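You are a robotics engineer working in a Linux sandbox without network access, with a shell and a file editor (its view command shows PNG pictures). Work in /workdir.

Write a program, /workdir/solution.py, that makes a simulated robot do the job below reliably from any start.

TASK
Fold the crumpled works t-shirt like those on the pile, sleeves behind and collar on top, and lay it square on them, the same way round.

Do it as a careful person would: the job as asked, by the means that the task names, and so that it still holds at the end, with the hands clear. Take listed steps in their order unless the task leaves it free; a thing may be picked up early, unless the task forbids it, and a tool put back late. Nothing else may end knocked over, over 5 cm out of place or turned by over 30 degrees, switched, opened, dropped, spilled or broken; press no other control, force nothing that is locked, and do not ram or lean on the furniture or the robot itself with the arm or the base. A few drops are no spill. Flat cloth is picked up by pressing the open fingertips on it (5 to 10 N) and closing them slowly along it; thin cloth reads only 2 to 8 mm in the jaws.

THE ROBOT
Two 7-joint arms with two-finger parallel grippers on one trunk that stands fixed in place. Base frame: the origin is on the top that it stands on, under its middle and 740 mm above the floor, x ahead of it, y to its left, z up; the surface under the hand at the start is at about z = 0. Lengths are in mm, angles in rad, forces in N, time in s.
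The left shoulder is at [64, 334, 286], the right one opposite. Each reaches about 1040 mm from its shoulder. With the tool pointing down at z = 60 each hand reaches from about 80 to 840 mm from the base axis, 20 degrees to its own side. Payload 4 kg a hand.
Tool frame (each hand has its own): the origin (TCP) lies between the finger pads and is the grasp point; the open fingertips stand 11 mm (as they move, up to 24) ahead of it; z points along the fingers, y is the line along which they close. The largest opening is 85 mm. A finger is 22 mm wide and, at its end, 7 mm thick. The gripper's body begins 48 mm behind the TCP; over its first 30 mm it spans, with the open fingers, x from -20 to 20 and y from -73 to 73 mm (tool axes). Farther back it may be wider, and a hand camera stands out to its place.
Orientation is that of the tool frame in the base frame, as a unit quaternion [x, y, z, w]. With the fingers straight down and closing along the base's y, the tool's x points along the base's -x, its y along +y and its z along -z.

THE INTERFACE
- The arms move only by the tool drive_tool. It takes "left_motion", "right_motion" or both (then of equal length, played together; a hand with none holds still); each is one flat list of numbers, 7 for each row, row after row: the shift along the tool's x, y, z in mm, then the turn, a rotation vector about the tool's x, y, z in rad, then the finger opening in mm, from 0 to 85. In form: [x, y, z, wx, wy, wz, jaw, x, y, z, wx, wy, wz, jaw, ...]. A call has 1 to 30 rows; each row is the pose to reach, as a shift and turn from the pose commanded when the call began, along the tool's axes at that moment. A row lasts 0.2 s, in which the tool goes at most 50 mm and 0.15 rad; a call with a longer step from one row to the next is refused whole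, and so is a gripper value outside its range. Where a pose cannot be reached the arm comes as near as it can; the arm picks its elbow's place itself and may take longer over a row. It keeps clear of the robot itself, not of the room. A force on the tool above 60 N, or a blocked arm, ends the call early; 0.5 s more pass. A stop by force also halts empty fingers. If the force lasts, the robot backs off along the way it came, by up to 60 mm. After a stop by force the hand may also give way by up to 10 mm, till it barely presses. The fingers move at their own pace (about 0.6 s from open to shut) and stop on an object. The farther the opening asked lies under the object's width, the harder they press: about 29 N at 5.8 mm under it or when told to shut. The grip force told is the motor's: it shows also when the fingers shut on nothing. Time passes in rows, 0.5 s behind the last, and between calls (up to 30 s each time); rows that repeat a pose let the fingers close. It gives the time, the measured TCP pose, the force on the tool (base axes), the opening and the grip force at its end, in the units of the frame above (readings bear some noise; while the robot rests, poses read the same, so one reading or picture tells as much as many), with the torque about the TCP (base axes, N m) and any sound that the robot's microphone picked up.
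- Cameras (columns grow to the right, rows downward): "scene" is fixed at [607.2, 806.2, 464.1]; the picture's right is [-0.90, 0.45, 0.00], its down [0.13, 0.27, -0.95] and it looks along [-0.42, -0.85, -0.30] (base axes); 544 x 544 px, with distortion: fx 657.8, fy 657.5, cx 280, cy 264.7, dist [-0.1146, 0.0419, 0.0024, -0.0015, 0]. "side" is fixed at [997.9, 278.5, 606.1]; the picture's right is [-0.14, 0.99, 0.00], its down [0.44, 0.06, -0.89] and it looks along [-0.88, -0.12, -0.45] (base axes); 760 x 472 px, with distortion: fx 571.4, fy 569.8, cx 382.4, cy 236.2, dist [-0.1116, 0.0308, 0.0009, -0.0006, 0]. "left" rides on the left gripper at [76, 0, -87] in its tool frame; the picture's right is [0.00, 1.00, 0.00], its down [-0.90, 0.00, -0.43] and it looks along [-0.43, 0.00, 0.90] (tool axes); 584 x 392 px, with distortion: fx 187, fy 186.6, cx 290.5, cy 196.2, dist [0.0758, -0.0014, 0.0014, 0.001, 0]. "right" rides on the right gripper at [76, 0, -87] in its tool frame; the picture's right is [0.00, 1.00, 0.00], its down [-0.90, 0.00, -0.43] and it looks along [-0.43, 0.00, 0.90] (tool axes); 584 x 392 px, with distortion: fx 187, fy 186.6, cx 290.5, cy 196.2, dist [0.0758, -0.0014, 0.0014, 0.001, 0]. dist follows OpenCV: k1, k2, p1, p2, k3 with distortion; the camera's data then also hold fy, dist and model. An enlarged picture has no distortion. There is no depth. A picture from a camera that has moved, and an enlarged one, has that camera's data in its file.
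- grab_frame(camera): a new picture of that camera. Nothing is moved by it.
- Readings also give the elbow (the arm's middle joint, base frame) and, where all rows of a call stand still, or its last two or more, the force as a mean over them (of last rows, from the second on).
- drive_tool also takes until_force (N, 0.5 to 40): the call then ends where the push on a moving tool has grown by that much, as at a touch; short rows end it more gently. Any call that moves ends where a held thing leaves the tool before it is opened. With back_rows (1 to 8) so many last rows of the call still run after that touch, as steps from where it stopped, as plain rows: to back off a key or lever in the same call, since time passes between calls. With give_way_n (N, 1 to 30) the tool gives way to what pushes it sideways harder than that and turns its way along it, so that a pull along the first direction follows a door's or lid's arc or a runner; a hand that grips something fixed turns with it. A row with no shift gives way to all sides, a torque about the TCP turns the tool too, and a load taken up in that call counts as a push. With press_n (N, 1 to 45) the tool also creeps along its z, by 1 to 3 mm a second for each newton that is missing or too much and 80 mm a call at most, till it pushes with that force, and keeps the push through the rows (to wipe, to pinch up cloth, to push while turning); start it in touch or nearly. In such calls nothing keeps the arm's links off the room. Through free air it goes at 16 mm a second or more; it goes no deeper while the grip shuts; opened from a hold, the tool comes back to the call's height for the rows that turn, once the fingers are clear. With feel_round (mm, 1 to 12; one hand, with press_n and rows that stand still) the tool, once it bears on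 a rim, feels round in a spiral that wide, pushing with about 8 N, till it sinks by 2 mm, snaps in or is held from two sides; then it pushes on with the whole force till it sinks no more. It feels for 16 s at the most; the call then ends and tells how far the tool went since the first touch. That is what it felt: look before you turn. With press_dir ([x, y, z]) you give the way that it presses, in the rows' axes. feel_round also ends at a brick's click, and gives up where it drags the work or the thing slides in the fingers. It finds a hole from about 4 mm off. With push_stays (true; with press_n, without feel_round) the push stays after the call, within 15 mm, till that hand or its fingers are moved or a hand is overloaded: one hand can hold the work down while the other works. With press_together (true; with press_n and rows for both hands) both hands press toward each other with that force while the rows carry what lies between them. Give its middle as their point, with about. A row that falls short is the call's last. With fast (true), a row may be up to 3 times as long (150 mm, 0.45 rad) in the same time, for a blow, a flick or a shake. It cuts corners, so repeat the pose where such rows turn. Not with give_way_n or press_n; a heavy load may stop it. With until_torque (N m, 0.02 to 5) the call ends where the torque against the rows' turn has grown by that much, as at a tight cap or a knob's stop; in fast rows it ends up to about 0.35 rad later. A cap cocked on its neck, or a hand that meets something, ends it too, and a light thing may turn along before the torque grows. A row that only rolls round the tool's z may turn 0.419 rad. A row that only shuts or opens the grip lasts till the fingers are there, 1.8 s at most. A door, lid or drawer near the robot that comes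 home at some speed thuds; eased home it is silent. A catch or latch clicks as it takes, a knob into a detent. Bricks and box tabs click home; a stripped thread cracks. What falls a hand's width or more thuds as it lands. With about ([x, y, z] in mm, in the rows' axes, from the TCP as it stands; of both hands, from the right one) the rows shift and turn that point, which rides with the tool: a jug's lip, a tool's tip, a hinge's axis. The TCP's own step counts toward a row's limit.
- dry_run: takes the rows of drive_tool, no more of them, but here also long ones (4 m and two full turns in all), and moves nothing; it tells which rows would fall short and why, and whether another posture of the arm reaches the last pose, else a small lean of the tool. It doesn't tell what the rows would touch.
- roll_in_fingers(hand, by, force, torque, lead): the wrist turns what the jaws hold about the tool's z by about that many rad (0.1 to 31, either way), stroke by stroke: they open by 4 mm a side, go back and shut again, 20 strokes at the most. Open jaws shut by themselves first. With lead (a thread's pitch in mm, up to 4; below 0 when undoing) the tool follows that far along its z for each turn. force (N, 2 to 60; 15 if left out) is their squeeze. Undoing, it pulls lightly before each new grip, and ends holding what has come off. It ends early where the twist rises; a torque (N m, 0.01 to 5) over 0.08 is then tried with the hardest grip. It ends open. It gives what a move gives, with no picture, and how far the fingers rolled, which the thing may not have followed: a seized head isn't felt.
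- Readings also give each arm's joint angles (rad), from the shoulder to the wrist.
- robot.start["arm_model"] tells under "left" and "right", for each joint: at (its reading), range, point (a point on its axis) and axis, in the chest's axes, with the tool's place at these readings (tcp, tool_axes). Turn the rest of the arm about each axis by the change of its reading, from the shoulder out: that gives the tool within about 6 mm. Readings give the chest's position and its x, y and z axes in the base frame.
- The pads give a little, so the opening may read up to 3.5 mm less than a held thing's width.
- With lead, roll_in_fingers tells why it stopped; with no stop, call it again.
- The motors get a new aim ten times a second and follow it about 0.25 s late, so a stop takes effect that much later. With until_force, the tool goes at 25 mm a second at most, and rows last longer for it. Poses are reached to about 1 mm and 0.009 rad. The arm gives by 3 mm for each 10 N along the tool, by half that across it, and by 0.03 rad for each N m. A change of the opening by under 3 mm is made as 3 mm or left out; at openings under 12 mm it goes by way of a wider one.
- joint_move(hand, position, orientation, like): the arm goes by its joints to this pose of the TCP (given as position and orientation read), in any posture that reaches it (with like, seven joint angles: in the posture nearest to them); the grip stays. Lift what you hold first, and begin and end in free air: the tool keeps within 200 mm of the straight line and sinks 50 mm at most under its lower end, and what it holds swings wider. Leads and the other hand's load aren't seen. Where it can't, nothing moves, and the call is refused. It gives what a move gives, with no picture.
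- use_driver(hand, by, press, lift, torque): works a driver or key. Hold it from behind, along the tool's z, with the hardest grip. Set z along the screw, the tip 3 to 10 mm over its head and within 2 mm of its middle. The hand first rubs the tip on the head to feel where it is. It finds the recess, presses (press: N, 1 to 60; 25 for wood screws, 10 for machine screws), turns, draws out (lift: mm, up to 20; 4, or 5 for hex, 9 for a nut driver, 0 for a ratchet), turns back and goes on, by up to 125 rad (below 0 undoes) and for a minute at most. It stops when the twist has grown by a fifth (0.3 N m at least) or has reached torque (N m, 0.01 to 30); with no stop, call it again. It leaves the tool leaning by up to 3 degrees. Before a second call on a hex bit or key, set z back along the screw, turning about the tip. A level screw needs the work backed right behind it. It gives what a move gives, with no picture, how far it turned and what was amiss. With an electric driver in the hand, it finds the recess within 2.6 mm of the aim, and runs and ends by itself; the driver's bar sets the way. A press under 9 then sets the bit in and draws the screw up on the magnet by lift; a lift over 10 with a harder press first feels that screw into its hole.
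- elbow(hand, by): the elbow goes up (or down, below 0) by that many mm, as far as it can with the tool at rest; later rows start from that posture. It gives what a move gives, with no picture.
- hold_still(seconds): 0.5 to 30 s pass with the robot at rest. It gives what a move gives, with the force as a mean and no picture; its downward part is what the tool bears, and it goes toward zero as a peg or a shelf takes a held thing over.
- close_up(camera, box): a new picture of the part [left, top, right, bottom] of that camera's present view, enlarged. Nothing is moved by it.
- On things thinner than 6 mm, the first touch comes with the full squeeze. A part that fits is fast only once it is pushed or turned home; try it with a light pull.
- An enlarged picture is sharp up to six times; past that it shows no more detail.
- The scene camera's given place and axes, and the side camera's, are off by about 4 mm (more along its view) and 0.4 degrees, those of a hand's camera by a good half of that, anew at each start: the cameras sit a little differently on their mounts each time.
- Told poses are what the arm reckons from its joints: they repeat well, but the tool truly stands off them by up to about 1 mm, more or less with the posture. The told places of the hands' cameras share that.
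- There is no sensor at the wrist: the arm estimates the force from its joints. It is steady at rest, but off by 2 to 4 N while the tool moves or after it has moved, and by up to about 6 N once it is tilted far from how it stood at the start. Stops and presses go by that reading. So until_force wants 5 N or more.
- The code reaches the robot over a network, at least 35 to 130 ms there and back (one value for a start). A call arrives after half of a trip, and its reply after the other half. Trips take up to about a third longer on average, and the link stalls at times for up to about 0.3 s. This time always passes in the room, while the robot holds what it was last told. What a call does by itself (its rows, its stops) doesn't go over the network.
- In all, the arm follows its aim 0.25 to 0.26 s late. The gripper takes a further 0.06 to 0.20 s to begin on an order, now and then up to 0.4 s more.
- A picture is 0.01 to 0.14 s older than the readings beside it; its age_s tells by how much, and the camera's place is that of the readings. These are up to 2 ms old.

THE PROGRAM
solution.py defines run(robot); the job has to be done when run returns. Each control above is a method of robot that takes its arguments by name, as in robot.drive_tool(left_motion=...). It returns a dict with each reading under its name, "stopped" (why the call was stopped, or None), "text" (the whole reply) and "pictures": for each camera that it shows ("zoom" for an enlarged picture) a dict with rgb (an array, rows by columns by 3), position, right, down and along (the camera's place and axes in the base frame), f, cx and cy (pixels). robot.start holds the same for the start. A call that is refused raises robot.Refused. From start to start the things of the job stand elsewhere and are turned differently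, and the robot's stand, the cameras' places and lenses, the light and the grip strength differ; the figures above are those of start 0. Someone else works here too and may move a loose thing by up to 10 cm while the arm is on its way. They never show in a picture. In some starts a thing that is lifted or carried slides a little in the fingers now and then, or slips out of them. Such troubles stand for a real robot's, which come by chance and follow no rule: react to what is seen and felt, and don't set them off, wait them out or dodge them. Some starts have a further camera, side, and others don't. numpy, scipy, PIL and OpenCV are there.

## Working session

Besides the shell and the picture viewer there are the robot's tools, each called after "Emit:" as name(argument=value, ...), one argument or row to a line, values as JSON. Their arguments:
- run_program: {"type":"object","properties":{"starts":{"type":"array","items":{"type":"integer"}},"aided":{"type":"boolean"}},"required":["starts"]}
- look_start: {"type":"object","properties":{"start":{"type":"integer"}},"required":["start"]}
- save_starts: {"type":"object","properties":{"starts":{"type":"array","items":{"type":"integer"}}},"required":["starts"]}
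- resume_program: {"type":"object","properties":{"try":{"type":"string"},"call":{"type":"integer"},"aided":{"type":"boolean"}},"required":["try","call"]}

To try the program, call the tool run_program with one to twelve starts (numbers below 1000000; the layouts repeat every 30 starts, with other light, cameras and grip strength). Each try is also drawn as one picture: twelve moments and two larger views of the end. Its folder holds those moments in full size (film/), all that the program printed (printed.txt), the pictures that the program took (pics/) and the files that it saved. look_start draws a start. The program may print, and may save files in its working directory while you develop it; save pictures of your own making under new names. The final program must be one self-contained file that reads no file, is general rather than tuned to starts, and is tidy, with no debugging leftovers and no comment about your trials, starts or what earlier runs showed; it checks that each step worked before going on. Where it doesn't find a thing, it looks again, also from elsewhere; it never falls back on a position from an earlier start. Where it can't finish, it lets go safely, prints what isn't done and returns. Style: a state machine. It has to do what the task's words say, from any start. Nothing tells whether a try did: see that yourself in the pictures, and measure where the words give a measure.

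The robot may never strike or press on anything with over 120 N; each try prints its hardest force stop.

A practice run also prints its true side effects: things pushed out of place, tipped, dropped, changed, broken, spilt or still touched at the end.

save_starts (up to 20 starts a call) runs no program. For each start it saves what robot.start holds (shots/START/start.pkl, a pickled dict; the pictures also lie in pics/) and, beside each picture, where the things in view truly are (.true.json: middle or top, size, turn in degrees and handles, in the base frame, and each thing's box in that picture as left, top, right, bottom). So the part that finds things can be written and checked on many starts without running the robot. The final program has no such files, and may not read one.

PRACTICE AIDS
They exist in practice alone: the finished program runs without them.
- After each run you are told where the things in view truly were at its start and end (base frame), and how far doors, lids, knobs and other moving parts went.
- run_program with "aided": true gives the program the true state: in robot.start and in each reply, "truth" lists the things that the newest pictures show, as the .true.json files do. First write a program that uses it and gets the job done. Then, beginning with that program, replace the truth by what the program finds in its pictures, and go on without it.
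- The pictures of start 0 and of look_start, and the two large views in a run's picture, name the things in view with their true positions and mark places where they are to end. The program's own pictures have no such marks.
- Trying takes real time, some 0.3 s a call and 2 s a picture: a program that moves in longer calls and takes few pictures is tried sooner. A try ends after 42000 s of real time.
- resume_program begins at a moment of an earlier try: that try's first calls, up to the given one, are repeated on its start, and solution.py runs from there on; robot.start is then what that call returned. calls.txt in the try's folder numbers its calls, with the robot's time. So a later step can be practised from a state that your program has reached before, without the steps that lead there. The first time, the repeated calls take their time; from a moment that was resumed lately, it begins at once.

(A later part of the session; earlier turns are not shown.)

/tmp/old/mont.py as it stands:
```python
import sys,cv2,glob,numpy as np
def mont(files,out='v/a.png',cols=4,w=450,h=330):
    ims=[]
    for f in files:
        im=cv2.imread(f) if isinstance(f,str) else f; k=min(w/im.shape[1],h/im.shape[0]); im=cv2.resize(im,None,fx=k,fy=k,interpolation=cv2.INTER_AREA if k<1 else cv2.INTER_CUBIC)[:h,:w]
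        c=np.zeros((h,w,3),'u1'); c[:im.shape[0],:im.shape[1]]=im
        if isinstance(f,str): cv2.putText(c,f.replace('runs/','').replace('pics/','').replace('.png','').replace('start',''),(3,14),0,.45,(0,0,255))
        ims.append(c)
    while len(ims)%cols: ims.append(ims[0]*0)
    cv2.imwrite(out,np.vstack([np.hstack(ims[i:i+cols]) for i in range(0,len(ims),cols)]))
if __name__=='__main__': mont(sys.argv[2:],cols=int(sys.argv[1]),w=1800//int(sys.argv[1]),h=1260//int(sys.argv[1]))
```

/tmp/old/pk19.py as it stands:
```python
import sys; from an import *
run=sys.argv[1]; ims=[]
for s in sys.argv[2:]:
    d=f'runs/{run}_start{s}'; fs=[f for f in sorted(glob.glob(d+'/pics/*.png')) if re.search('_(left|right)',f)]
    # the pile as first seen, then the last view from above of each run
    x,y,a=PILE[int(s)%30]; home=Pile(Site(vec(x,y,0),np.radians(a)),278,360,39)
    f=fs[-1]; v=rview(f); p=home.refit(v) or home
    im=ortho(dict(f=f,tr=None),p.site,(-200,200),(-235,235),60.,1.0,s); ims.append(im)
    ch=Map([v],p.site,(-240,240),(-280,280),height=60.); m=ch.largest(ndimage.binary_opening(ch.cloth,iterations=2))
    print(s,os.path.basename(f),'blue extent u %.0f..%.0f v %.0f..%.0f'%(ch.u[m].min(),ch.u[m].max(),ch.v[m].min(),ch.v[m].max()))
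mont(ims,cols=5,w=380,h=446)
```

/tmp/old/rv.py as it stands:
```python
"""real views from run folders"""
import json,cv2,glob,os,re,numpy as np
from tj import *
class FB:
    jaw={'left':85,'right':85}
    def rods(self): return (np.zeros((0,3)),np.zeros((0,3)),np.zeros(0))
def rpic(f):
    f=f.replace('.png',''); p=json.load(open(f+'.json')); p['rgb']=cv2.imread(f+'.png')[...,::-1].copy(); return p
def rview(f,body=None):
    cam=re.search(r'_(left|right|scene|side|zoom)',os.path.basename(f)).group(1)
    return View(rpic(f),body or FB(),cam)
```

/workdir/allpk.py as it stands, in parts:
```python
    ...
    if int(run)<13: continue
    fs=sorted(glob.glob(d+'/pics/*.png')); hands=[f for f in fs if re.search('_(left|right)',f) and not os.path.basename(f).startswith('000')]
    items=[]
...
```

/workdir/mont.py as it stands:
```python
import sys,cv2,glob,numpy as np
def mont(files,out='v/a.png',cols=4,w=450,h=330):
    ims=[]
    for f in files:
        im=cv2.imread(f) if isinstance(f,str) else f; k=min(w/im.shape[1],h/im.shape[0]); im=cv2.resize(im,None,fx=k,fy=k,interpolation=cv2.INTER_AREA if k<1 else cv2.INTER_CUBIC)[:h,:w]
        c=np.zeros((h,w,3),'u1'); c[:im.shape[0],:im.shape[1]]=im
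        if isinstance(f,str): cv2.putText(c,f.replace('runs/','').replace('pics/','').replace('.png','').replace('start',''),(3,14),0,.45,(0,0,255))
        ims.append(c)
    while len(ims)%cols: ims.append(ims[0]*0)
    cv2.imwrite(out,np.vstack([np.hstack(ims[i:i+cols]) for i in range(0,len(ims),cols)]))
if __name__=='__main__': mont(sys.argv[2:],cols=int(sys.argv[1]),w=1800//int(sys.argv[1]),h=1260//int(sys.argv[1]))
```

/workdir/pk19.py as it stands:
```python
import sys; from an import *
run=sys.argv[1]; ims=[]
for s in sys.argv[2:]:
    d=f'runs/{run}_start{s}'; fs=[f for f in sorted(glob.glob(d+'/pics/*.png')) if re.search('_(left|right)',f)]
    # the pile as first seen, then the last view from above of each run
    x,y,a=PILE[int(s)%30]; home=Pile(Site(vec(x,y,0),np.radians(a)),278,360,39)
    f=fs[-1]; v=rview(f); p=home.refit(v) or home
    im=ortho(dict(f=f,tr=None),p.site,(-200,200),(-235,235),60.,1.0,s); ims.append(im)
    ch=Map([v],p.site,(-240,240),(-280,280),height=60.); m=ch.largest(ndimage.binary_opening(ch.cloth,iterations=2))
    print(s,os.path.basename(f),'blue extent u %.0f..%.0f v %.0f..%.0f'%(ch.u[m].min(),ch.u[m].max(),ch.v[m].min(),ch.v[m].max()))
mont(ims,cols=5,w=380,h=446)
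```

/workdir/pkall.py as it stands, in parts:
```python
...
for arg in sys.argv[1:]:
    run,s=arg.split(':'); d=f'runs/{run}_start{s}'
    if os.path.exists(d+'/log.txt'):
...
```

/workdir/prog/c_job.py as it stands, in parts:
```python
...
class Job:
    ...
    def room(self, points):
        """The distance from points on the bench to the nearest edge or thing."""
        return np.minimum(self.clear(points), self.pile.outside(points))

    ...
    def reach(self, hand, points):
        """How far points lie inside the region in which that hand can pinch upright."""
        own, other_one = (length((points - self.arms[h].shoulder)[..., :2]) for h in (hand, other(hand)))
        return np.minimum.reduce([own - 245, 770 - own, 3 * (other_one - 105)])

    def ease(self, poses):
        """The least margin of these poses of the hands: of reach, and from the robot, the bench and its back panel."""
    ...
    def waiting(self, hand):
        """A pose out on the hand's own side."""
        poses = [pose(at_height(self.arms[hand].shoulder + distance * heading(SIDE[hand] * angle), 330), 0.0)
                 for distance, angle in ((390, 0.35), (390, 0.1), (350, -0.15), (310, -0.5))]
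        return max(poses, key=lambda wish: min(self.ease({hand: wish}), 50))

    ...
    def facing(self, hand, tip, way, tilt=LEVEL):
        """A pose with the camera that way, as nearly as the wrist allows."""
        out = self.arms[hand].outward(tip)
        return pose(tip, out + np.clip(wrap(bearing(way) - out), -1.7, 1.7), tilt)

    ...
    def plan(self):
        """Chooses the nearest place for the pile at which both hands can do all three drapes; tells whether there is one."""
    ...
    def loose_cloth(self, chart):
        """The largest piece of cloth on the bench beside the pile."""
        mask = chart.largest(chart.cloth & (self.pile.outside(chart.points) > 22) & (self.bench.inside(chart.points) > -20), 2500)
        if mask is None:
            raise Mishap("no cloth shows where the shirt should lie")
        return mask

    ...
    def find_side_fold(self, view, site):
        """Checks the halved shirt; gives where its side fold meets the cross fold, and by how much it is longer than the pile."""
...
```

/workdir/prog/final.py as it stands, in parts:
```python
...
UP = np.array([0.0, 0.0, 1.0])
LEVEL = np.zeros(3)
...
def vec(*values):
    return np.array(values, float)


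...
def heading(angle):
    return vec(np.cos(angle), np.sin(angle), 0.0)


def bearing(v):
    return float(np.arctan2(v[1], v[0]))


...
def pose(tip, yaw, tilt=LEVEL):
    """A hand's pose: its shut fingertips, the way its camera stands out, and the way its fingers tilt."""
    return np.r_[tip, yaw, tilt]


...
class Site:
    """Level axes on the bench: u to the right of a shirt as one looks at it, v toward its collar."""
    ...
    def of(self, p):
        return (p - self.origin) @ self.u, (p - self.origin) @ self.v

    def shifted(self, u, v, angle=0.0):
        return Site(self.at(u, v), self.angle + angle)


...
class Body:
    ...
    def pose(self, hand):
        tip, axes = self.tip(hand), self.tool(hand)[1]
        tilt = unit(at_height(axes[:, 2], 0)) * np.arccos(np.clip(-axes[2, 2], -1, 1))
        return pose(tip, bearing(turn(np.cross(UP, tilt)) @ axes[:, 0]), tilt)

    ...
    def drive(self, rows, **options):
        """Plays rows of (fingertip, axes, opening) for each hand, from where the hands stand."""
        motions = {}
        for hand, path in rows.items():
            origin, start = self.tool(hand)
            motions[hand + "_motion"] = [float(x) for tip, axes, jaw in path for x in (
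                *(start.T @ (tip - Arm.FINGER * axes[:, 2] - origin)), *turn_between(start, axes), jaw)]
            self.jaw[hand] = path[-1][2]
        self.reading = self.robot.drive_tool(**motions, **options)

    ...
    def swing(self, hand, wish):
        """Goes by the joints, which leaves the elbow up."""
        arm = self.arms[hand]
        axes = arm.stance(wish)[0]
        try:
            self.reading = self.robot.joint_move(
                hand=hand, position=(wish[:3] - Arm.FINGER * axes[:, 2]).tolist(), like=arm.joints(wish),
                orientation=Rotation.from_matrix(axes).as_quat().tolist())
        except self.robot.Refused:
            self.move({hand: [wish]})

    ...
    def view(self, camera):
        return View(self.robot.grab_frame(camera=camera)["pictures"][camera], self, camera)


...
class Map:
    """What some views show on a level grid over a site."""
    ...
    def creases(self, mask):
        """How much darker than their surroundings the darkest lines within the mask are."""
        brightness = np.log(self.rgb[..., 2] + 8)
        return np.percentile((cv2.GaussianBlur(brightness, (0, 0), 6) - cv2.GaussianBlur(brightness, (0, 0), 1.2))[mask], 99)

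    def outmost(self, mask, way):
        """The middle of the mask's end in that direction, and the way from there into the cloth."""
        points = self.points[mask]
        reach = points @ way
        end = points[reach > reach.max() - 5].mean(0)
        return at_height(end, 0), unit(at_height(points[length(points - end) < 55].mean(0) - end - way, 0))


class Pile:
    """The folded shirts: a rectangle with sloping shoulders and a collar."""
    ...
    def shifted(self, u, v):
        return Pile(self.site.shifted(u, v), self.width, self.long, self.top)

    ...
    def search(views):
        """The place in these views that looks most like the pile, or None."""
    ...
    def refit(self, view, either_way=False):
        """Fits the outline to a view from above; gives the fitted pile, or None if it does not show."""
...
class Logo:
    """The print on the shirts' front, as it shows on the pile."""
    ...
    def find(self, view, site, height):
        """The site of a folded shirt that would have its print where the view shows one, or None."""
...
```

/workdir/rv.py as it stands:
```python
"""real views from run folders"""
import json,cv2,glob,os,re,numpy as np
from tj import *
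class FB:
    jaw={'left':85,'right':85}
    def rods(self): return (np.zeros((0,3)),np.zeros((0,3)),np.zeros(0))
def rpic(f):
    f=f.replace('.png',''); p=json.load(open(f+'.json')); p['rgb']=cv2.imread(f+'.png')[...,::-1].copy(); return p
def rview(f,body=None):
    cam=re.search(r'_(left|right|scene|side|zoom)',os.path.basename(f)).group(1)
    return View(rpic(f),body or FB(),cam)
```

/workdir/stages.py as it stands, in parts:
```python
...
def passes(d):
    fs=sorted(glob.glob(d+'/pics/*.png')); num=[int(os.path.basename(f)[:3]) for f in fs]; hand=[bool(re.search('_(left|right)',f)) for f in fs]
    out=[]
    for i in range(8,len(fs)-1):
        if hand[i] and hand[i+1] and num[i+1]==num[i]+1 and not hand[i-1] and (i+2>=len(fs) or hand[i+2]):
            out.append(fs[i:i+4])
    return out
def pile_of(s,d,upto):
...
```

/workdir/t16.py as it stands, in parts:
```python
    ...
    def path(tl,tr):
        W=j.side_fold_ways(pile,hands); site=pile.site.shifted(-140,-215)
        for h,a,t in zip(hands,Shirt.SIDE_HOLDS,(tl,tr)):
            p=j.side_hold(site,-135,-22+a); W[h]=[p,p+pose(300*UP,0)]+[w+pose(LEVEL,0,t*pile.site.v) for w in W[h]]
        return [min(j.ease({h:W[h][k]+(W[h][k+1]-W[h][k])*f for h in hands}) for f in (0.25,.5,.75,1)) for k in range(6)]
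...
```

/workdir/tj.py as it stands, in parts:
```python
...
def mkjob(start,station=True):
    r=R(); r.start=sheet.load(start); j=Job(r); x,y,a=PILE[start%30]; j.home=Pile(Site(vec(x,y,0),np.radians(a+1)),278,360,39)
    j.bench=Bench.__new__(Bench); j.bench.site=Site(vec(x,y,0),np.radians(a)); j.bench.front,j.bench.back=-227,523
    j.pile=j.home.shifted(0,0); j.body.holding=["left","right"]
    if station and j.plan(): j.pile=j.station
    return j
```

```bash
cd /workdir; python3 pk19.py 021 311894 626942 116324 689233 301264 162499 792014 160222 358835; cp v/a.png v/b.png; for s in 120208 301264 160222 358835; do echo "== $s"; ls runs/021_start$s/pics | grep png | tr '\n' ' ' | sed 's/.png//g'; echo; done; cat runs/021_start120208/calls.txt | tr '\n' ';' | sed 's/ s / /g; s/drive_tool/D/g; s/grab_frame/G/g; s/joint_move/J/g'
```

```text
311894 174_right.png blue extent u -144..150 v -182..184
626942 122_left.png blue extent u -138..142 v -178..178
116324 147_right.png blue extent u -142..146 v -180..182
689233 108_left.png blue extent u -138..142 v -184..184
301264 267_left.png blue extent u -130..128 v -164..166
162499 132_left.png blue extent u -144..142 v -186..192
792014 185_right.png blue extent u -140..146 v -178..180
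160222 289_left.png blue extent u -142..140 v -178..184
358835 299_left.png blue extent u -240..164 v -206..186
== 120208
000_left 000_right 000_scene 000_side 002_scene 003_side 006_left 008_left 011_right 013_right 016_right 022_right 028_left 029_right 030_scene 031_side 033_left 
== 301264
000_left 000_right 000_scene 000_side 002_scene 003_side 006_left 008_left 011_right 013_right 016_left 022_left 028_right 029_left 030_scene 031_side 033_right 041_left 049_left 053_left 059_left 067_scene 074_left 082_scene 089_right 090_left 102_left 114_left 124_left 127_left 133_left 143_right 149_right 156_scene 161_right 168_right 175_scene 181_left 188_left 195_scene 201_left 208_left 215_scene 220_left 227_left 233_scene 239_right 247_right 254_scene 267_left 
== 160222
000_left 000_right 000_scene 000_side 002_scene 003_side 006_left 008_left 011_right 013_right 016_left 022_left 028_right 029_left 030_scene 031_side 033_right 041_left 049_left 053_left 059_left 068_scene 075_left 085_scene 091_right 092_left 103_left 108_right 109_left 110_scene 111_side 113_right 122_left 127_left 136_scene 142_left 149_scene 154_right 155_left 160_right 161_left 162_scene 163_side 165_right 173_left 180_left 187_scene 192_right 199_right 206_scene 211_right 212_left 216_right 217_left 218_scene 219_side 221_right 229_left 234_left 242_scene 248_left 255_scene 260_right 261_left 271_left 283_left 289_left 
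== 358835
000_left 000_right 000_scene 000_side 002_scene 003_side 006_left 008_left 011_right 013_right 016_left 022_left 028_right 029_left 030_scene 031_side 033_right 041_left 049_left 053_left 060_left 069_scene 076_left 084_scene 090_right 091_left 102_left 116_left 126_left 129_left 136_left 147_right 154_right 161_scene 166_right 174_right 182_scene 188_left 195_left 203_scene 209_left 215_left 223_scene 229_left 236_scene 242_right 249_scene 255_left 262_scene 268_right 269_left 279_left 285_left 292_left 294_left 297_left 299_left 
1 1.8 D;2 1.9 G;3 1.9 G;4 9.8 J;5 9.9 G;6 12.6 J;7 12.7 G;8 21.0 J;9 21.0 G;10 23.8 J;11 23.8 G;12 26.3 D;13 26.4 G;14 30.7 D;15 34.2 D;16 36.0 D;17 38.9 D;18 39.0 G;19 52.9 J;20 55.9 J;21 58.7 D;22 58.8 G;23 58.9 G;24 58.9 G;25 59.0 G;26 62.3 D;27 62.3 G;28 65.3 D;29 67.9 elbow;30 68.6 D;31 69.4 D;32 70.6 D;33 71.3 D;34 72.1 D;35 72.9 D;36 73.7 D;37 74.4 D;38 75.2 D;39 76.0 D;40 76.7 D;41 77.5 D;42 78.3 D;43 79.1 D;44 79.8 D;45 80.6 D;46 81.4 D;47 82.2 D;48 82.9 D;49 83.7 D;50 84.5 D;51 85.2 D;52 86.0 D;53 86.8 D;54 87.5 D;55 88.3 D;56 89.1 D;57 89.9 D;58 90.6 D;59 91.4 D;60 92.2 D;61 92.9 D;62 93.7 D;63 94.5 D;64 95.8 D;65 96.5 D;66 97.3 D;
```

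View /workdir/runs/021_start120208/film.png

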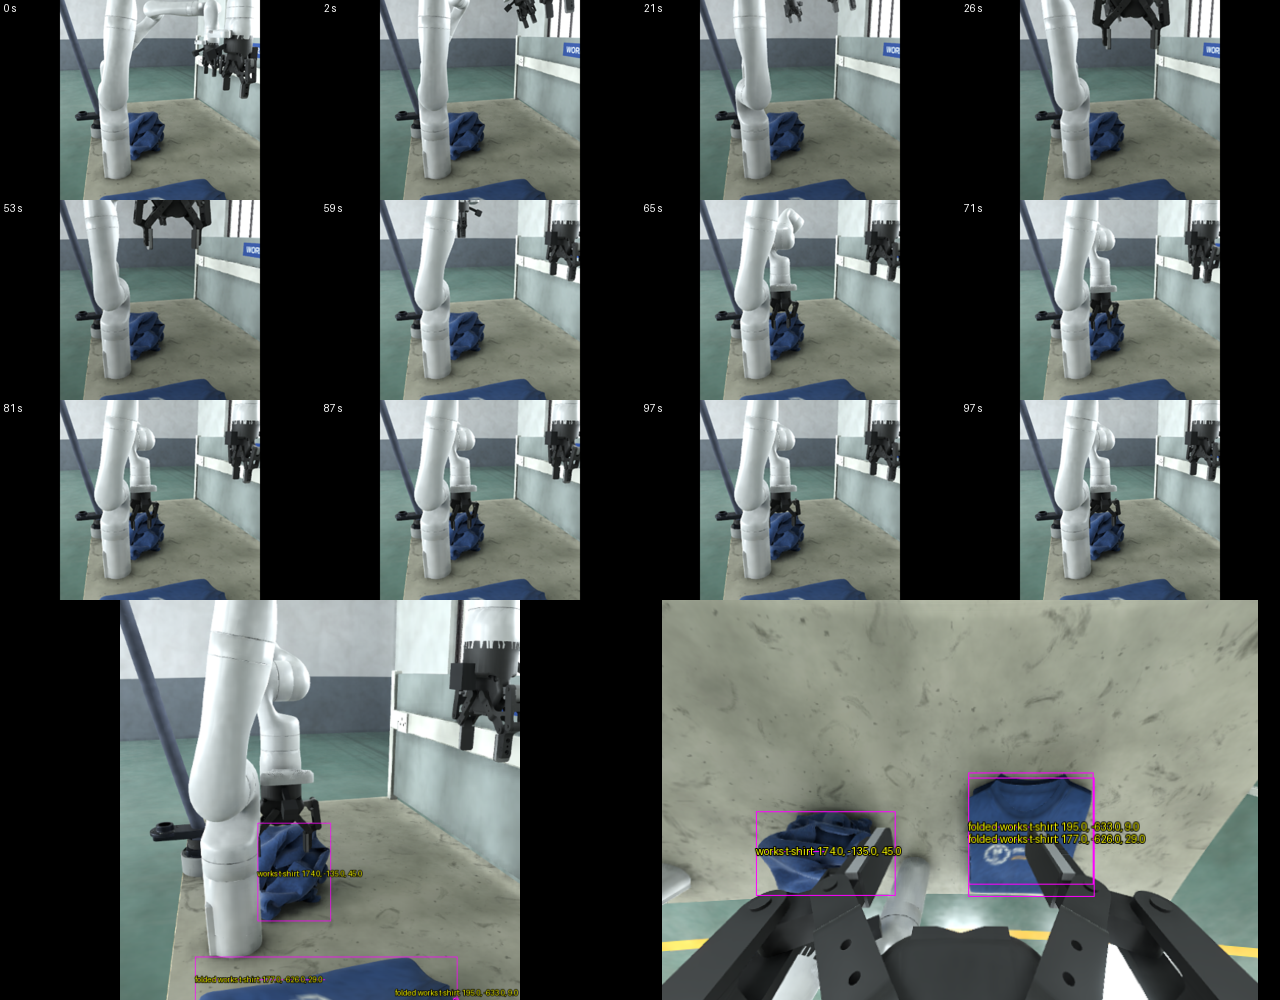

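```bash
cd /workdir && stat -c '%y %n' runs/021_start358835/* runs/021_start358835/pics/299_left.png runs/021_start120208/printed.txt runs | cut -c1-19,36-; python3 stages.py 021:301264 021:160222 021:358835
```

```text
1970-01-01 00:00:00 runs/021_start358835/calls.txt
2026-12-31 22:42:29 runs/021_start358835/film
1970-01-01 00:00:00 runs/021_start358835/film.png
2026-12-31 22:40:23 runs/021_start358835/pics
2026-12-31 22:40:27 runs/021_start358835/printed.txt
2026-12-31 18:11:29 runs/021_start358835/solution.py
1970-01-01 00:00:00 runs/021_start358835/pics/299_left.png
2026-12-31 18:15:21 runs/021_start120208/printed.txt
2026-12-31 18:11:29 runs
301264 ['089_right.png', '090_left.png', '102_left.png', '114_left.png'] [514.7  330.75   0.  ] (0, -171) (-140, -190)
160222 ['091_right.png', '092_left.png', '103_left.png', '108_right.png'] [528.92 329.05   0.  ] (0, -171) (-140, -190)
160222 ['154_right.png', '155_left.png', '160_right.png', '161_left.png'] [517.43 300.54   0.  ] (0, -171) (-140, -190)
160222 ['211_right.png', '212_left.png', '216_right.png', '217_left.png'] [500.81 320.76   0.  ] (0, -171) (-140, -190)
160222 ['260_right.png', '261_left.png', '271_left.png', '283_left.png'] [483.54 337.43   0.  ] (0, -171) (-140, -190)
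358835 ['090_right.png', '091_left.png', '102_left.png', '116_left.png'] [529.85 334.02   0.  ] (0, -171) (-140, -190)
358835 ['268_right.png', '269_left.png', '279_left.png', '285_left.png'] [530.07 335.     0.  ] (0, -171) (-140, -190)
```

View /workdir/v/b.png

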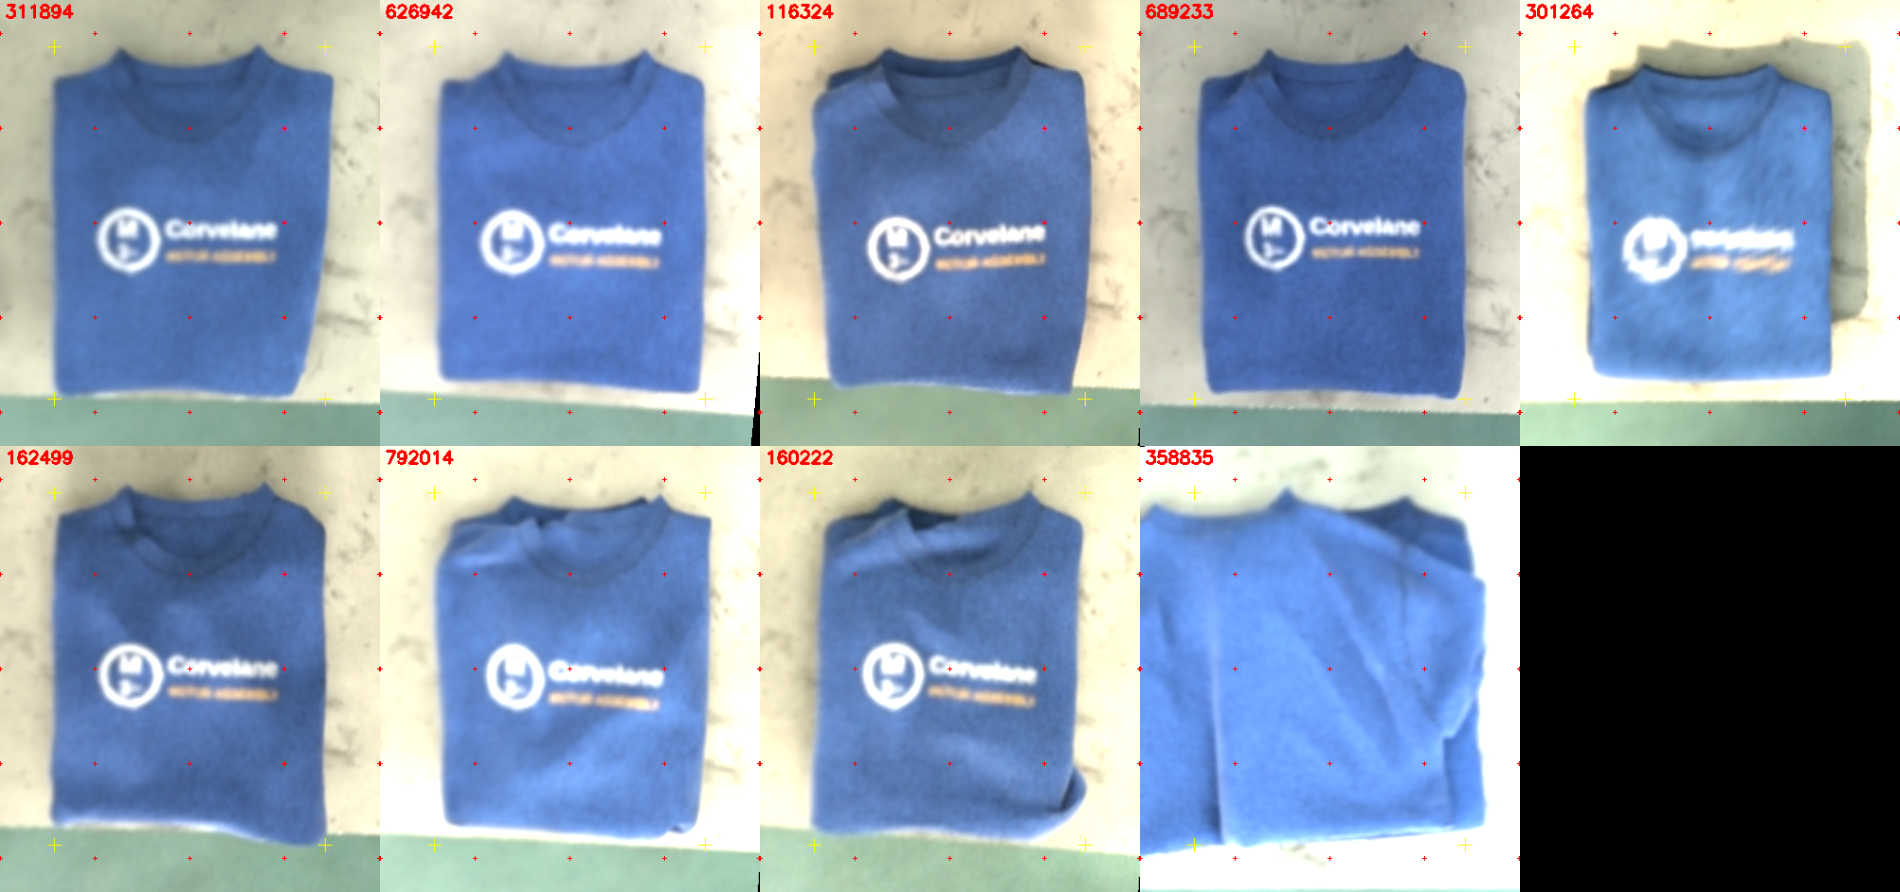

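```bash
cd /workdir && python3 - <<'E'
import cv2
im=cv2.imread('v/a.png'); print(im.shape); h=im.shape[0]//7
rows=[im[i*h:(i+1)*h] for i in range(7)]
import numpy as np
a=np.vstack([rows[0],rows[5],rows[1],rows[4]]); b=np.vstack([rows[2][:,:560],rows[3][:,:560],rows[6][:,:560],rows[6][:,560:1120]])
cv2.imwrite('v/c.png',cv2.resize(np.hstack([a,b]),None,fx=.85,fy=.85))
E
```

```text
(3430, 1680, 3)
```

View /workdir/v/c.png

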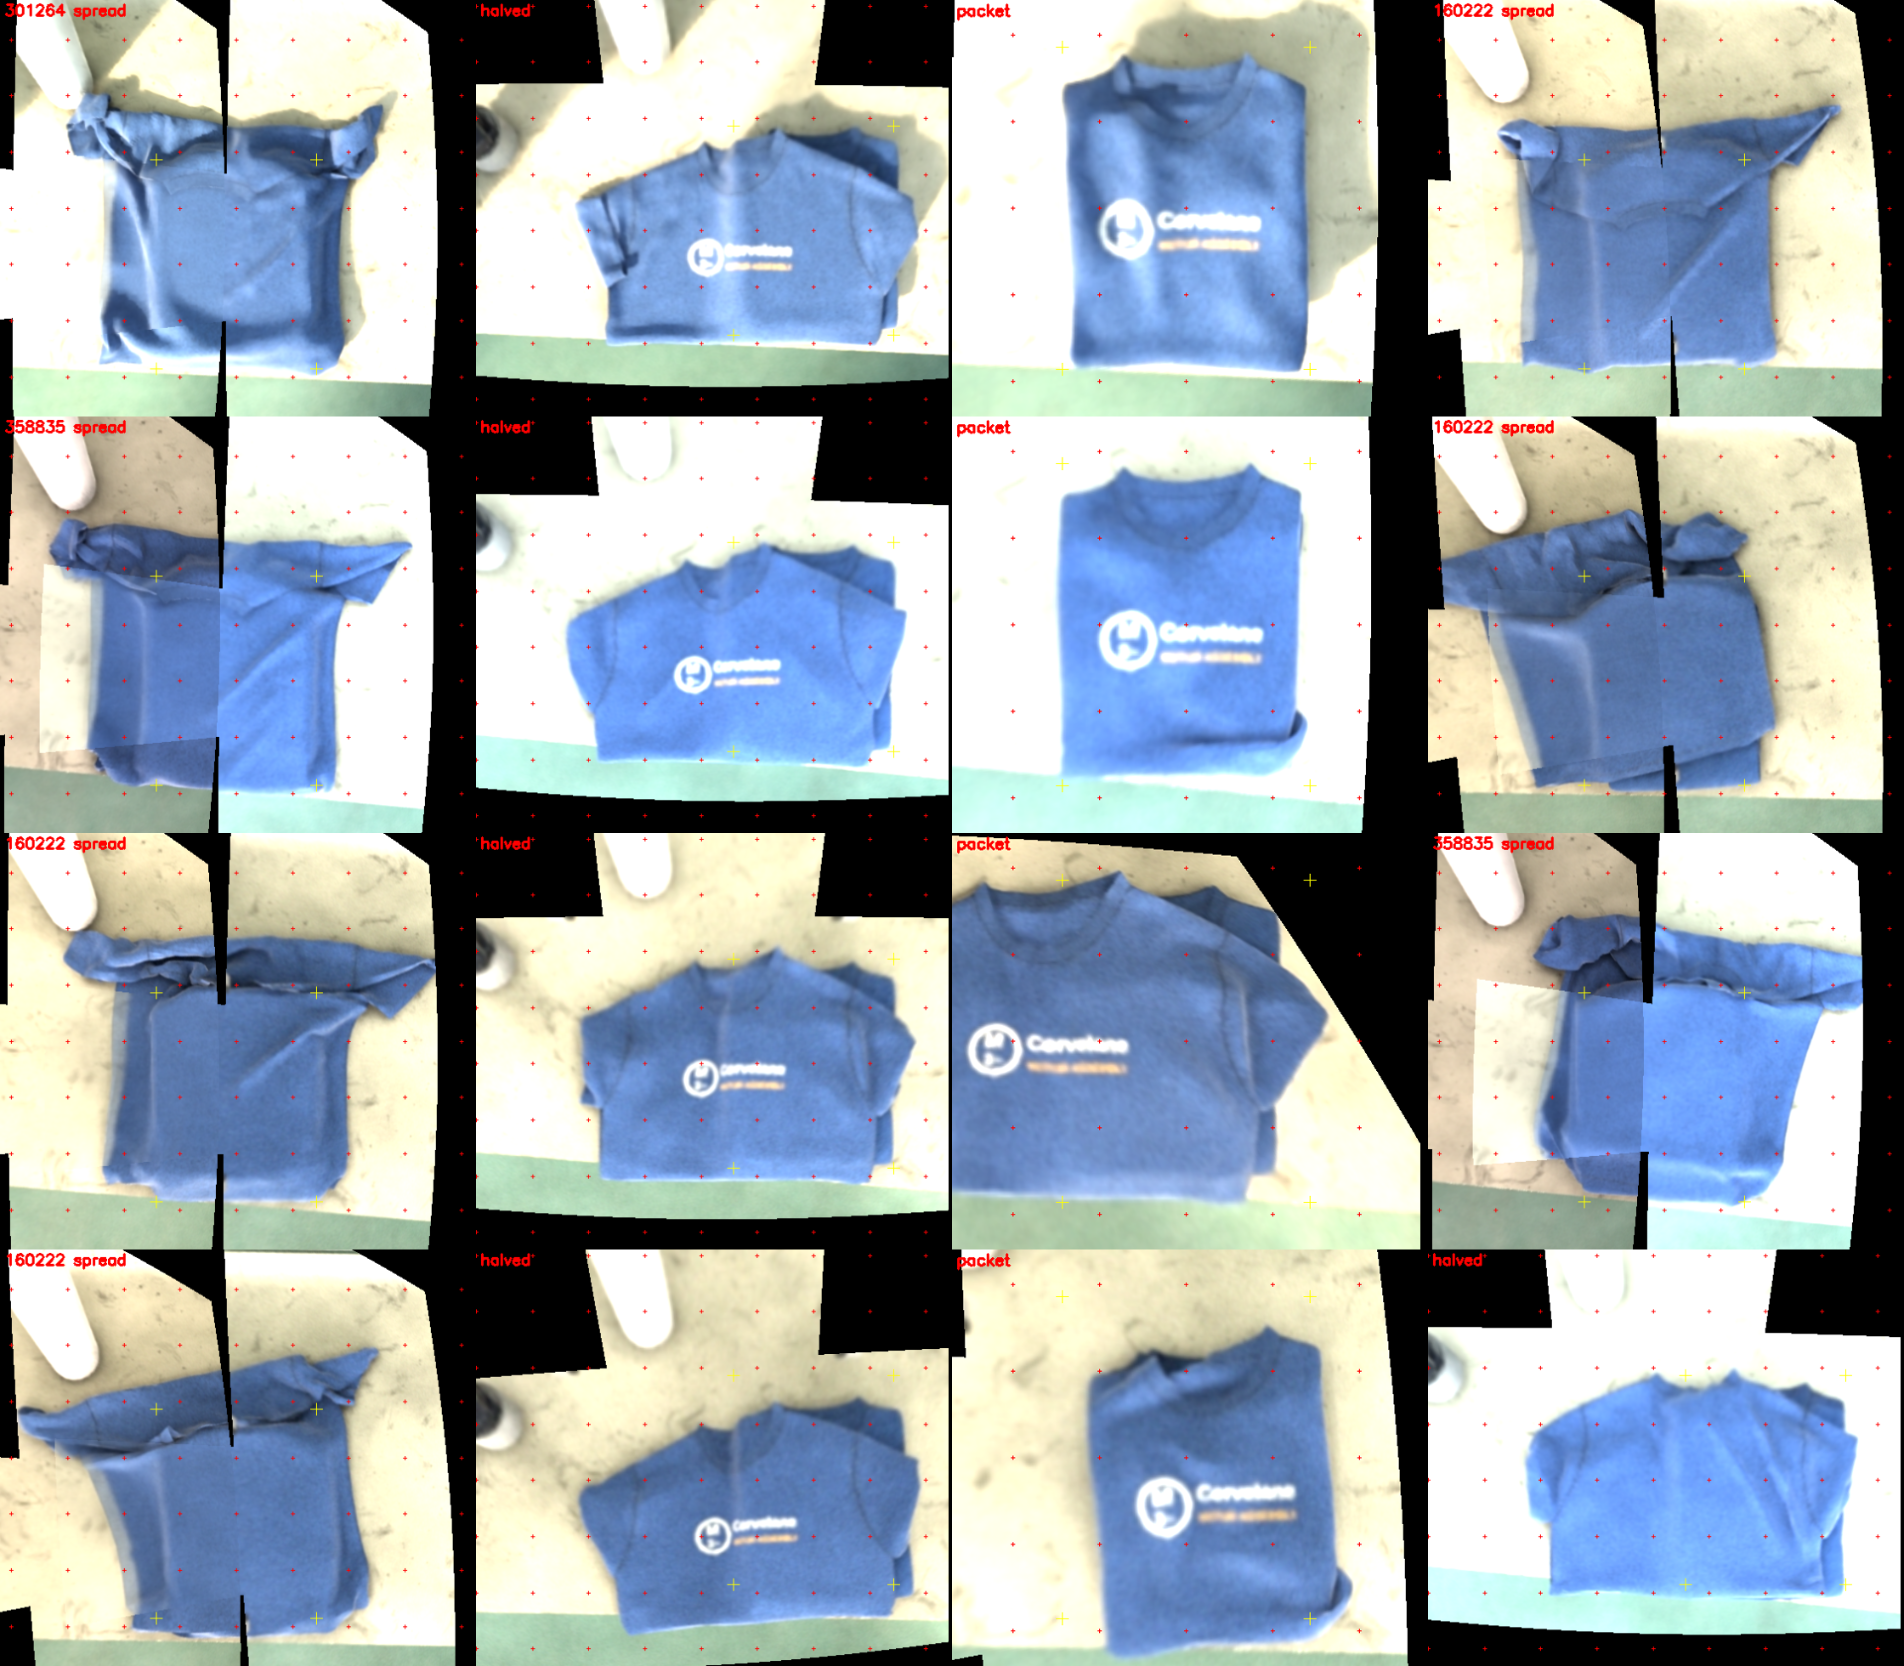

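```bash
cd /workdir && cat prog/d_debug.py; cat > t30.py <<'E'
import sys; from stages import *
for arg in sys.argv[1:]:
    run,s=arg.split(':'); d=f'runs/{run}_start{s}'; fs=[f for f in sorted(glob.glob(d+'/pics/*.png')) if re.search('_(left|right)',f) and not os.path.basename(f).startswith('000')]
    x,y,a=PILE[int(s)%30]; v0=rview(fs[5]); home=Pile(Site(vec(x,y,0),np.radians(a)),280,362,38).refit(v0); logo=Logo(v0,home)
    P=passes(d)[0]; pile,j=pile_of(s,d,P[0]); pile.width,pile.long,pile.top=home.width,home.long,38; j.pile=pile; j.logo=logo
    site=pile.site.shifted(*j.fold_at); v=rview(P[2]); mid=logo.find(v,site.shifted(0,pile.long/2-20),pile.surface); j.body.reading=dict(time=9999)
    print(arg,'size',round(home.width),round(home.long),'u,fold,excess',np.round(j.find_side_fold(v,site)),'angle',round(mid.angle-site.angle,2),end=' ')
    v=rview(P[3]); m=logo.find(v,pile.site,66.)
    if m:
        ch=Map([v],pile.site,(-240,240),(-280,280),height=66.); u,w=m.of(ch.points); plain=(np.abs(u)<108)&(w>-150)&(w<128)&~((w>-85)&(w<55))&~((np.abs(u)<55)&(w>100))
        print('crease %.3f low %.3f'%(ch.creases(plain),ch.creases(plain&(w<0))),end='')
    print(flush=True)
E
python3 t30.py 021:301264 021:160222 021:358835 021:792014 021:162499 > /tmp/a.txt 2>&1 & python3 t30.py 021:311894 021:626942 021:116324 021:689233 020:1013 020:1043 019:522734 > /tmp/b.txt 2>&1; wait; cat /tmp/a.txt /tmp/b.txt; cat runs/019_start522734/printed.txt
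```

```text
# ---------------- development wrapper ----------------
def run(robot):
    import sys, time, traceback, functools
    mock = type(robot).__name__ == 'Mock'
    if not mock:
        sys.stdout = open('log.txt', 'w', buffering=1)
    np.set_printoptions(precision=2, suppress=True, linewidth=200)
    t0 = time.time(); T = {}; count = [0]
    def absorb(d):
        for t in d.get('truth') or []:
            if t['name'] == 'works t-shirt': T['s'] = t
            elif t['name'].startswith('folded') and t['centre'][2] > 20: T['p'] = t
    class Proxy:
        Refused = robot.Refused; start = robot.start
        def __getattr__(self, name):
            def call(**kw):
                try: d = getattr(robot, name)(**kw)
                except robot.Refused as e:
                    print('   REFUSED', name, e); raise
                count[0] += 1; absorb(d)
                if name in ('grab_frame', 'close_up'):
                    s = T.get('s'); print(f"   #{count[0]} pic {kw['camera']}", *((s['own_corners'], s['neck'], s.get('lies_open'), s['top_z'], T.get('p', {}).get('centre'), T.get('p', {}).get('yaw')) if s and d.get('truth') else ()))
                    return d
                opts = {k: v for k, v in kw.items() if k in ('press_n', 'until_force', 'hand', 'by')}; n = len(kw.get('left_motion') or kw.get('right_motion') or []) // 7
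                line = f"   #{count[0]} {name[:5]} {n} {opts or ''} t={d['time']} real={time.time()-t0:.0f}"
                for h in HANDS:
                    if h + '_motion' in kw or kw.get('hand') == h:
                        p = vec(*d[h + '_position']) + 24 * Rotation.from_quat(d[h + '_orientation']).as_matrix()[:, 2]; q = d[h + '_joint angles']
                        line += f" | {h[0]} {p.round().astype(int).tolist()} w{d[h+'_width']} F{np.round(d[h+'_ft_force']).astype(int).tolist()} q{np.round(q,1).tolist()}"
                        if name == 'elbow': line += f" elbow {d[h + '_elbow']} ideal {job.arms[h].stance(job.body.pose(h))[1].round()}"
                print(line)
                if d['stopped']: print('      STOP', d['stopped'])
                for l in d['text'].split('\n'):
                    if l and not l.startswith(('time', 'left', 'right', 'chest', 'truth', 'stopped', 'stops so far')): print('      text:', l[:250])
                if DEV['spy'] and not mock and name == 'drive_tool' and job.body.holding and n > 9 and 'until_force' not in kw:
                    self.grab_frame(camera='side' if 'side' in robot.start['pictures'] else 'scene')
                return d
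            return call
    def show(x):
        if isinstance(x, Pile): return f'Pile({x.site.origin[:2]},{np.degrees(x.site.angle):.1f},{x.width:.0f}x{x.long:.0f},{x.top:.0f})'
        if isinstance(x, Site): return f'Site({x.origin[:2]},{np.degrees(x.angle):.1f})'
        if isinstance(x, (list, tuple)): return '(' + ', '.join(map(show, x)) + ')'
        if isinstance(x, dict): return '{' + ', '.join(f'{k}: {show(v)}' for k, v in x.items()) + '}'
        if isinstance(x, np.ndarray): return str(x) if x.size < 10 else str(x[::3]) if x.ndim == 1 and x.dtype == int and x.min() > 0 else f'<{x.sum():.0f}>'
        if isinstance(x, float): return f'{x:.1f}' if abs(x) > 2 else f'{x:.3f}'
        return getattr(x, '__name__', None) or (str(x) if isinstance(x, (str, int, bool, type(None), np.bool_)) else type(x).__name__)
    def spy(cls, name, state=False):
        f = getattr(cls, name)
        @functools.wraps(f)
        def g(*a, **k):
            if state:
                print(f"== {name} t={job.body.reading['time']} span={show(job.span)} drop={job.drop} at={show(job.lobe_place)} holding={job.body.holding} pile={show(job.pile)}")
                early = name in ('pick_up', 'take_lowest', 'take_sleeve', 'drop_one_hold')
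                if name in DEV['stop'] or (early and job.body.reading['time'] > DEV['cap'] if mock else (early or name == 'spread') and time.time() - t0 > DEV['real']): raise KeyboardInterrupt
                if mock: robot.mark(name)
            if state and mock: print('  HELD', robot.report())
            r = f(*a, **k)
            if name == 'examine' and 's' in T:
                C = np.array(T['s']['own_corners']); tips = [job.body.tip(h) for h in HANDS]; D = np.array([length(C - p) for p in tips]); held = set(D.argmin(1)) if D.min(1).max() < 110 else set()
                drop = tips[0][2] - C[:, 2]; want = job.drop_one_hold
                if held == {2, 3} and drop[:2].min() > 400: want = job.spread
                free = 3 if 2 in held else 2
                if held in ({0, 2}, {1, 3}) and drop[free] > 340: want = job.take_sleeve
                print(f'  ORACLE near {D.round()} drop {drop.round()} vision {r.__name__} truth {want.__name__} span={job.span:.0f} drop={job.drop} at={job.lobe_place}'.replace('\n', ''))
                if DEV['oracle'] and want.__name__ != r.__name__ and want.__name__ != 'drop_one_hold':
                    r = want; job.drop = drop[:2].mean() if want.__name__ == 'spread' else drop[free]
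                    job.lobe_place = (C[free] - (tips[0] + tips[1]) / 2) @ unit(tips[0] - tips[1])
            if name in ('find_seams', 'find_side_fold', 'flaws') and not mock: print('  TRUTH', T)
            if not state: print(f'  {name}{show(a[1:])} -> {show(r)}')
            if name == 'flaws' and not mock and DEV['force'] and not r and not T.get('forced') and time.time() - t0 < 9500 and length(job.station.site.origin - job.home.site.origin) < 1:
                T['forced'] = True; r = ['forced']
            return r
        setattr(cls, name, g)
    for name in STATES: spy(Job, name, True)
    for cls, names in ((Job, SPIED), (Body, 'pinch'), (Pile, 'refit'), (Map, 'outmost creases'), (Logo, 'find')):
        for name in names.split(): spy(cls, name)
    job = Job(Proxy()); absorb(robot.start)
    variant = int(robot.start['pictures']['left']['rgb'].astype(int).sum())
    try:
        prepare(job, variant, robot)
        job.run()
    except KeyboardInterrupt: print('CAPPED')
    except Exception: traceback.print_exc(file=sys.stdout)
    if job.bench: print('bench', job.bench.front, job.bench.back, 'home', show(job.home), 'station', show(job.station), job.hem_at, job.fold_at, job.side_hands)


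STATES = 'survey make_room pick_up place_pile lift_off take_lowest examine drop_one_hold take_sleeve spread fold_across fold_sides inspect recover give_up return_pile retry_return finish'.split()
SPIED = 'best_spot hanging_length pinch_tip stretch find_seams find_side_fold flaws push_pile plan'
DEV = dict(cap=190, real=12500, spy=True, stop=(), oracle=False, force=False)


def prepare(job, variant, robot):
    if type(robot).__name__ == 'Mock': robot.prepare(job, globals())
021:301264 size 277 358 u,fold,excess [-126.  -10.   -0.] angle -0.02 crease 0.122 low 0.077
021:160222 size 278 359 u,fold,excess [-138.  -18.   28.] angle 0.02 
021:358835 size 283 365 u,fold,excess [-156.  -16.    1.] angle 0.04 crease 0.208 low 0.228
021:792014 size 280 360 u,fold,excess [-129.  -18.  -11.] angle -0.12 crease 0.105 low 0.060
021:162499 size 281 363 u,fold,excess [-145.  -12.   -2.] angle 0.04 crease 0.086 low 0.066
021:311894 size 282 363 u,fold,excess [-131.  -20.   -2.] angle 0.0 crease 0.050 low 0.033
021:626942 size 280 360 u,fold,excess [-154.  -26.   -1.] angle 0.06 crease 0.046 low 0.034
021:116324 size 280 361 u,fold,excess [-140.  -18.  -10.] angle 0.06 crease 0.081 low 0.085
021:689233 size 282 364 u,fold,excess [-147.  -28.   -0.] angle 0.02 crease 0.063 low 0.039
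020:1013 size 281 361 u,fold,excess [-105.  -28.   -8.] angle -0.06 crease 0.087 low 0.089
020:1043 size 282 362 u,fold,excess [-97. -20.  -6.] angle -0.04 crease 0.087 low 0.062
019:522734 size 282 363 u,fold,excess [-133.  -30.   -4.] angle -0.06 crease 0.101 low 0.111
The shirt lies folded on the pile.
```

```bash
cd /workdir && cat > t31.py <<'E'
from an import *
ims=[]
for run,s,n in (('021',120208,'033_left'),):
    f=f'runs/{run}_start{s}/pics/{n}.png'; v=rview(f); j=mkjob(s%30,station=False); j.plan(); j.body.holding=[]
    p=v.picture; print('camera',np.round(p['position']),np.round(p['along'],2),np.round(p['right'],2))
    site=j.pile.site
    ch=Map([rview(f'runs/{run}_start{s}/pics/{x}.png') for x in ('028_left','029_right','030_scene','031_side')], Site(LEVEL, 0.0), (-100, 800), (-700, 700), 4.0, 15.0); mask=j.loose_cloth(ch)
    for a in (0,.5,-.5,1,-1,1.7,-1.7):
        way=heading(site.angle-0.5+a); tip,inw=ch.outmost(mask,way); print(a,tip,inw,'room',j.room(tip+20*inw).round(),'reach',j.reach('left',tip+20*inw).round())
    way=heading(site.angle-0.5); guess=ch.outmost(mask,way)[0]
    c2=Map([v],Site(guess,bearing(way)),(-260,240),(-190,190)); tip,inw=c2.outmost(j.loose_cloth(c2),way); spot=tip+20*inw; print('second look',tip,inw,spot,j.reach('left',spot))
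    w=j.waiting('right'); j.body.pose=lambda h:w
    poses=[j.facing('left',spot,-inw)]
    for tilt,angle in ((0,.7),(.3,.7),(.3,1.4),(.5,1.4)):
        for way in map(heading,bearing(-inw)+vec(angle,-angle)): poses.append(j.facing('left',spot,way,-tilt*way))
    for q in poses: print(q,[round(j.ease({'left':q+pose(z*UP,0),'right':w})) for z in (0,110,200,270)])
    ims=[cv2.imread(f),cv2.imread(f'runs/{run}_start{s}/pics/028_left.png')]
mont(ims,cols=2,w=700,h=470)
E
python3 t31.py; grep -h -A14 "== pick_up" runs/018_start58/log.txt runs/018_start88/log.txt | grep "pinch(\|drive" | cut -c1-200 | head -16
```

```text
camera [ 318. -374.  373.] [-0.56 -0.02 -0.83] [-0.55 -0.74  0.39]
0 [ 127.27 -261.09    0.  ] [0.4  0.92 0.  ] room 65.0 reach 31.0
0.5 [ 139. -265.    0.] [0.12 0.99 0.  ] room 67.0 reach 37.0
-0.5 [  36.8 -144.4    0. ] [0.86 0.52 0.  ] room 49.0 reach 219.0
1 [ 215.43 -238.86    0.  ] [-0.51  0.86  0.  ] room 131.0 reach 200.0
-1 [  26. -116.    0.] [1.   0.09 0.  ] room 28.0 reach 199.0
1.7 [ 248.   -201.14    0.  ] [-0.89  0.45  0.  ] room 169.0 reach 221.0
-1.7 [ 35.56 -79.56   0.  ] [ 0.82 -0.57  0.  ] room 10.0 reach 176.0
second look [ 126.65 -266.89    0.  ] [0.64 0.77 0.  ] [ 139.44 -251.52    0.  ] 19.796941029725545
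[ 139.44 -251.52    0.     -2.26    0.      0.      0.  ] [-35, -35, -39, -42]
[ 139.44 -251.52    0.     -1.56    0.     -0.      0.  ] [8, 8, 1, -11]
[ 139.44 -251.52    0.     -2.96   -0.     -0.      0.  ] [-7, -7, -5, 1]
[ 139.44 -251.52    0.     -1.56   -0.      0.3    -0.  ] [-23, -40, -55, -34]
[ 139.44 -251.52    0.     -2.96    0.3     0.05   -0.  ] [-29, -23, -17, -13]
[ 139.44 -251.52    0.     -0.86   -0.19    0.23   -0.  ] [-6, -6, -5, -9]
[ 139.44 -251.52    0.     -3.14    0.26   -0.15   -0.  ] [0, 0, -1, -6]
[ 139.44 -251.52    0.     -0.86   -0.32    0.38   -0.  ] [0, 1, 3, -1]
[ 139.44 -251.52    0.     -3.14    0.43   -0.25   -0.  ] [-5, -5, -5, -7]
   #25 drive 12  t=64.1 real=258 | l [205, 0, 441] w85.2 F[0, 1, -1] q[0.5, 0.2, -0.9, 1.2, 0.2, 1.8, -1.4] | r [425, -464, 330] w85.2 F[-1, -1, 1] q[-0.4, 0.2, -0.1, 1.5, 0.0, 1.5, 0.3]
   #21 drive 12  t=59.1 real=229 | l [205, 0, 440] w85.2 F[1, 0, -2] q[0.5, 0.2, -0.8, 1.2, 0.2, 1.8, -1.3] | r [426, -464, 330] w85.2 F[2, -2, 2] q[-0.3, 0.2, 0.0, 1.5, -0.0, 1.4, 0.4]
```

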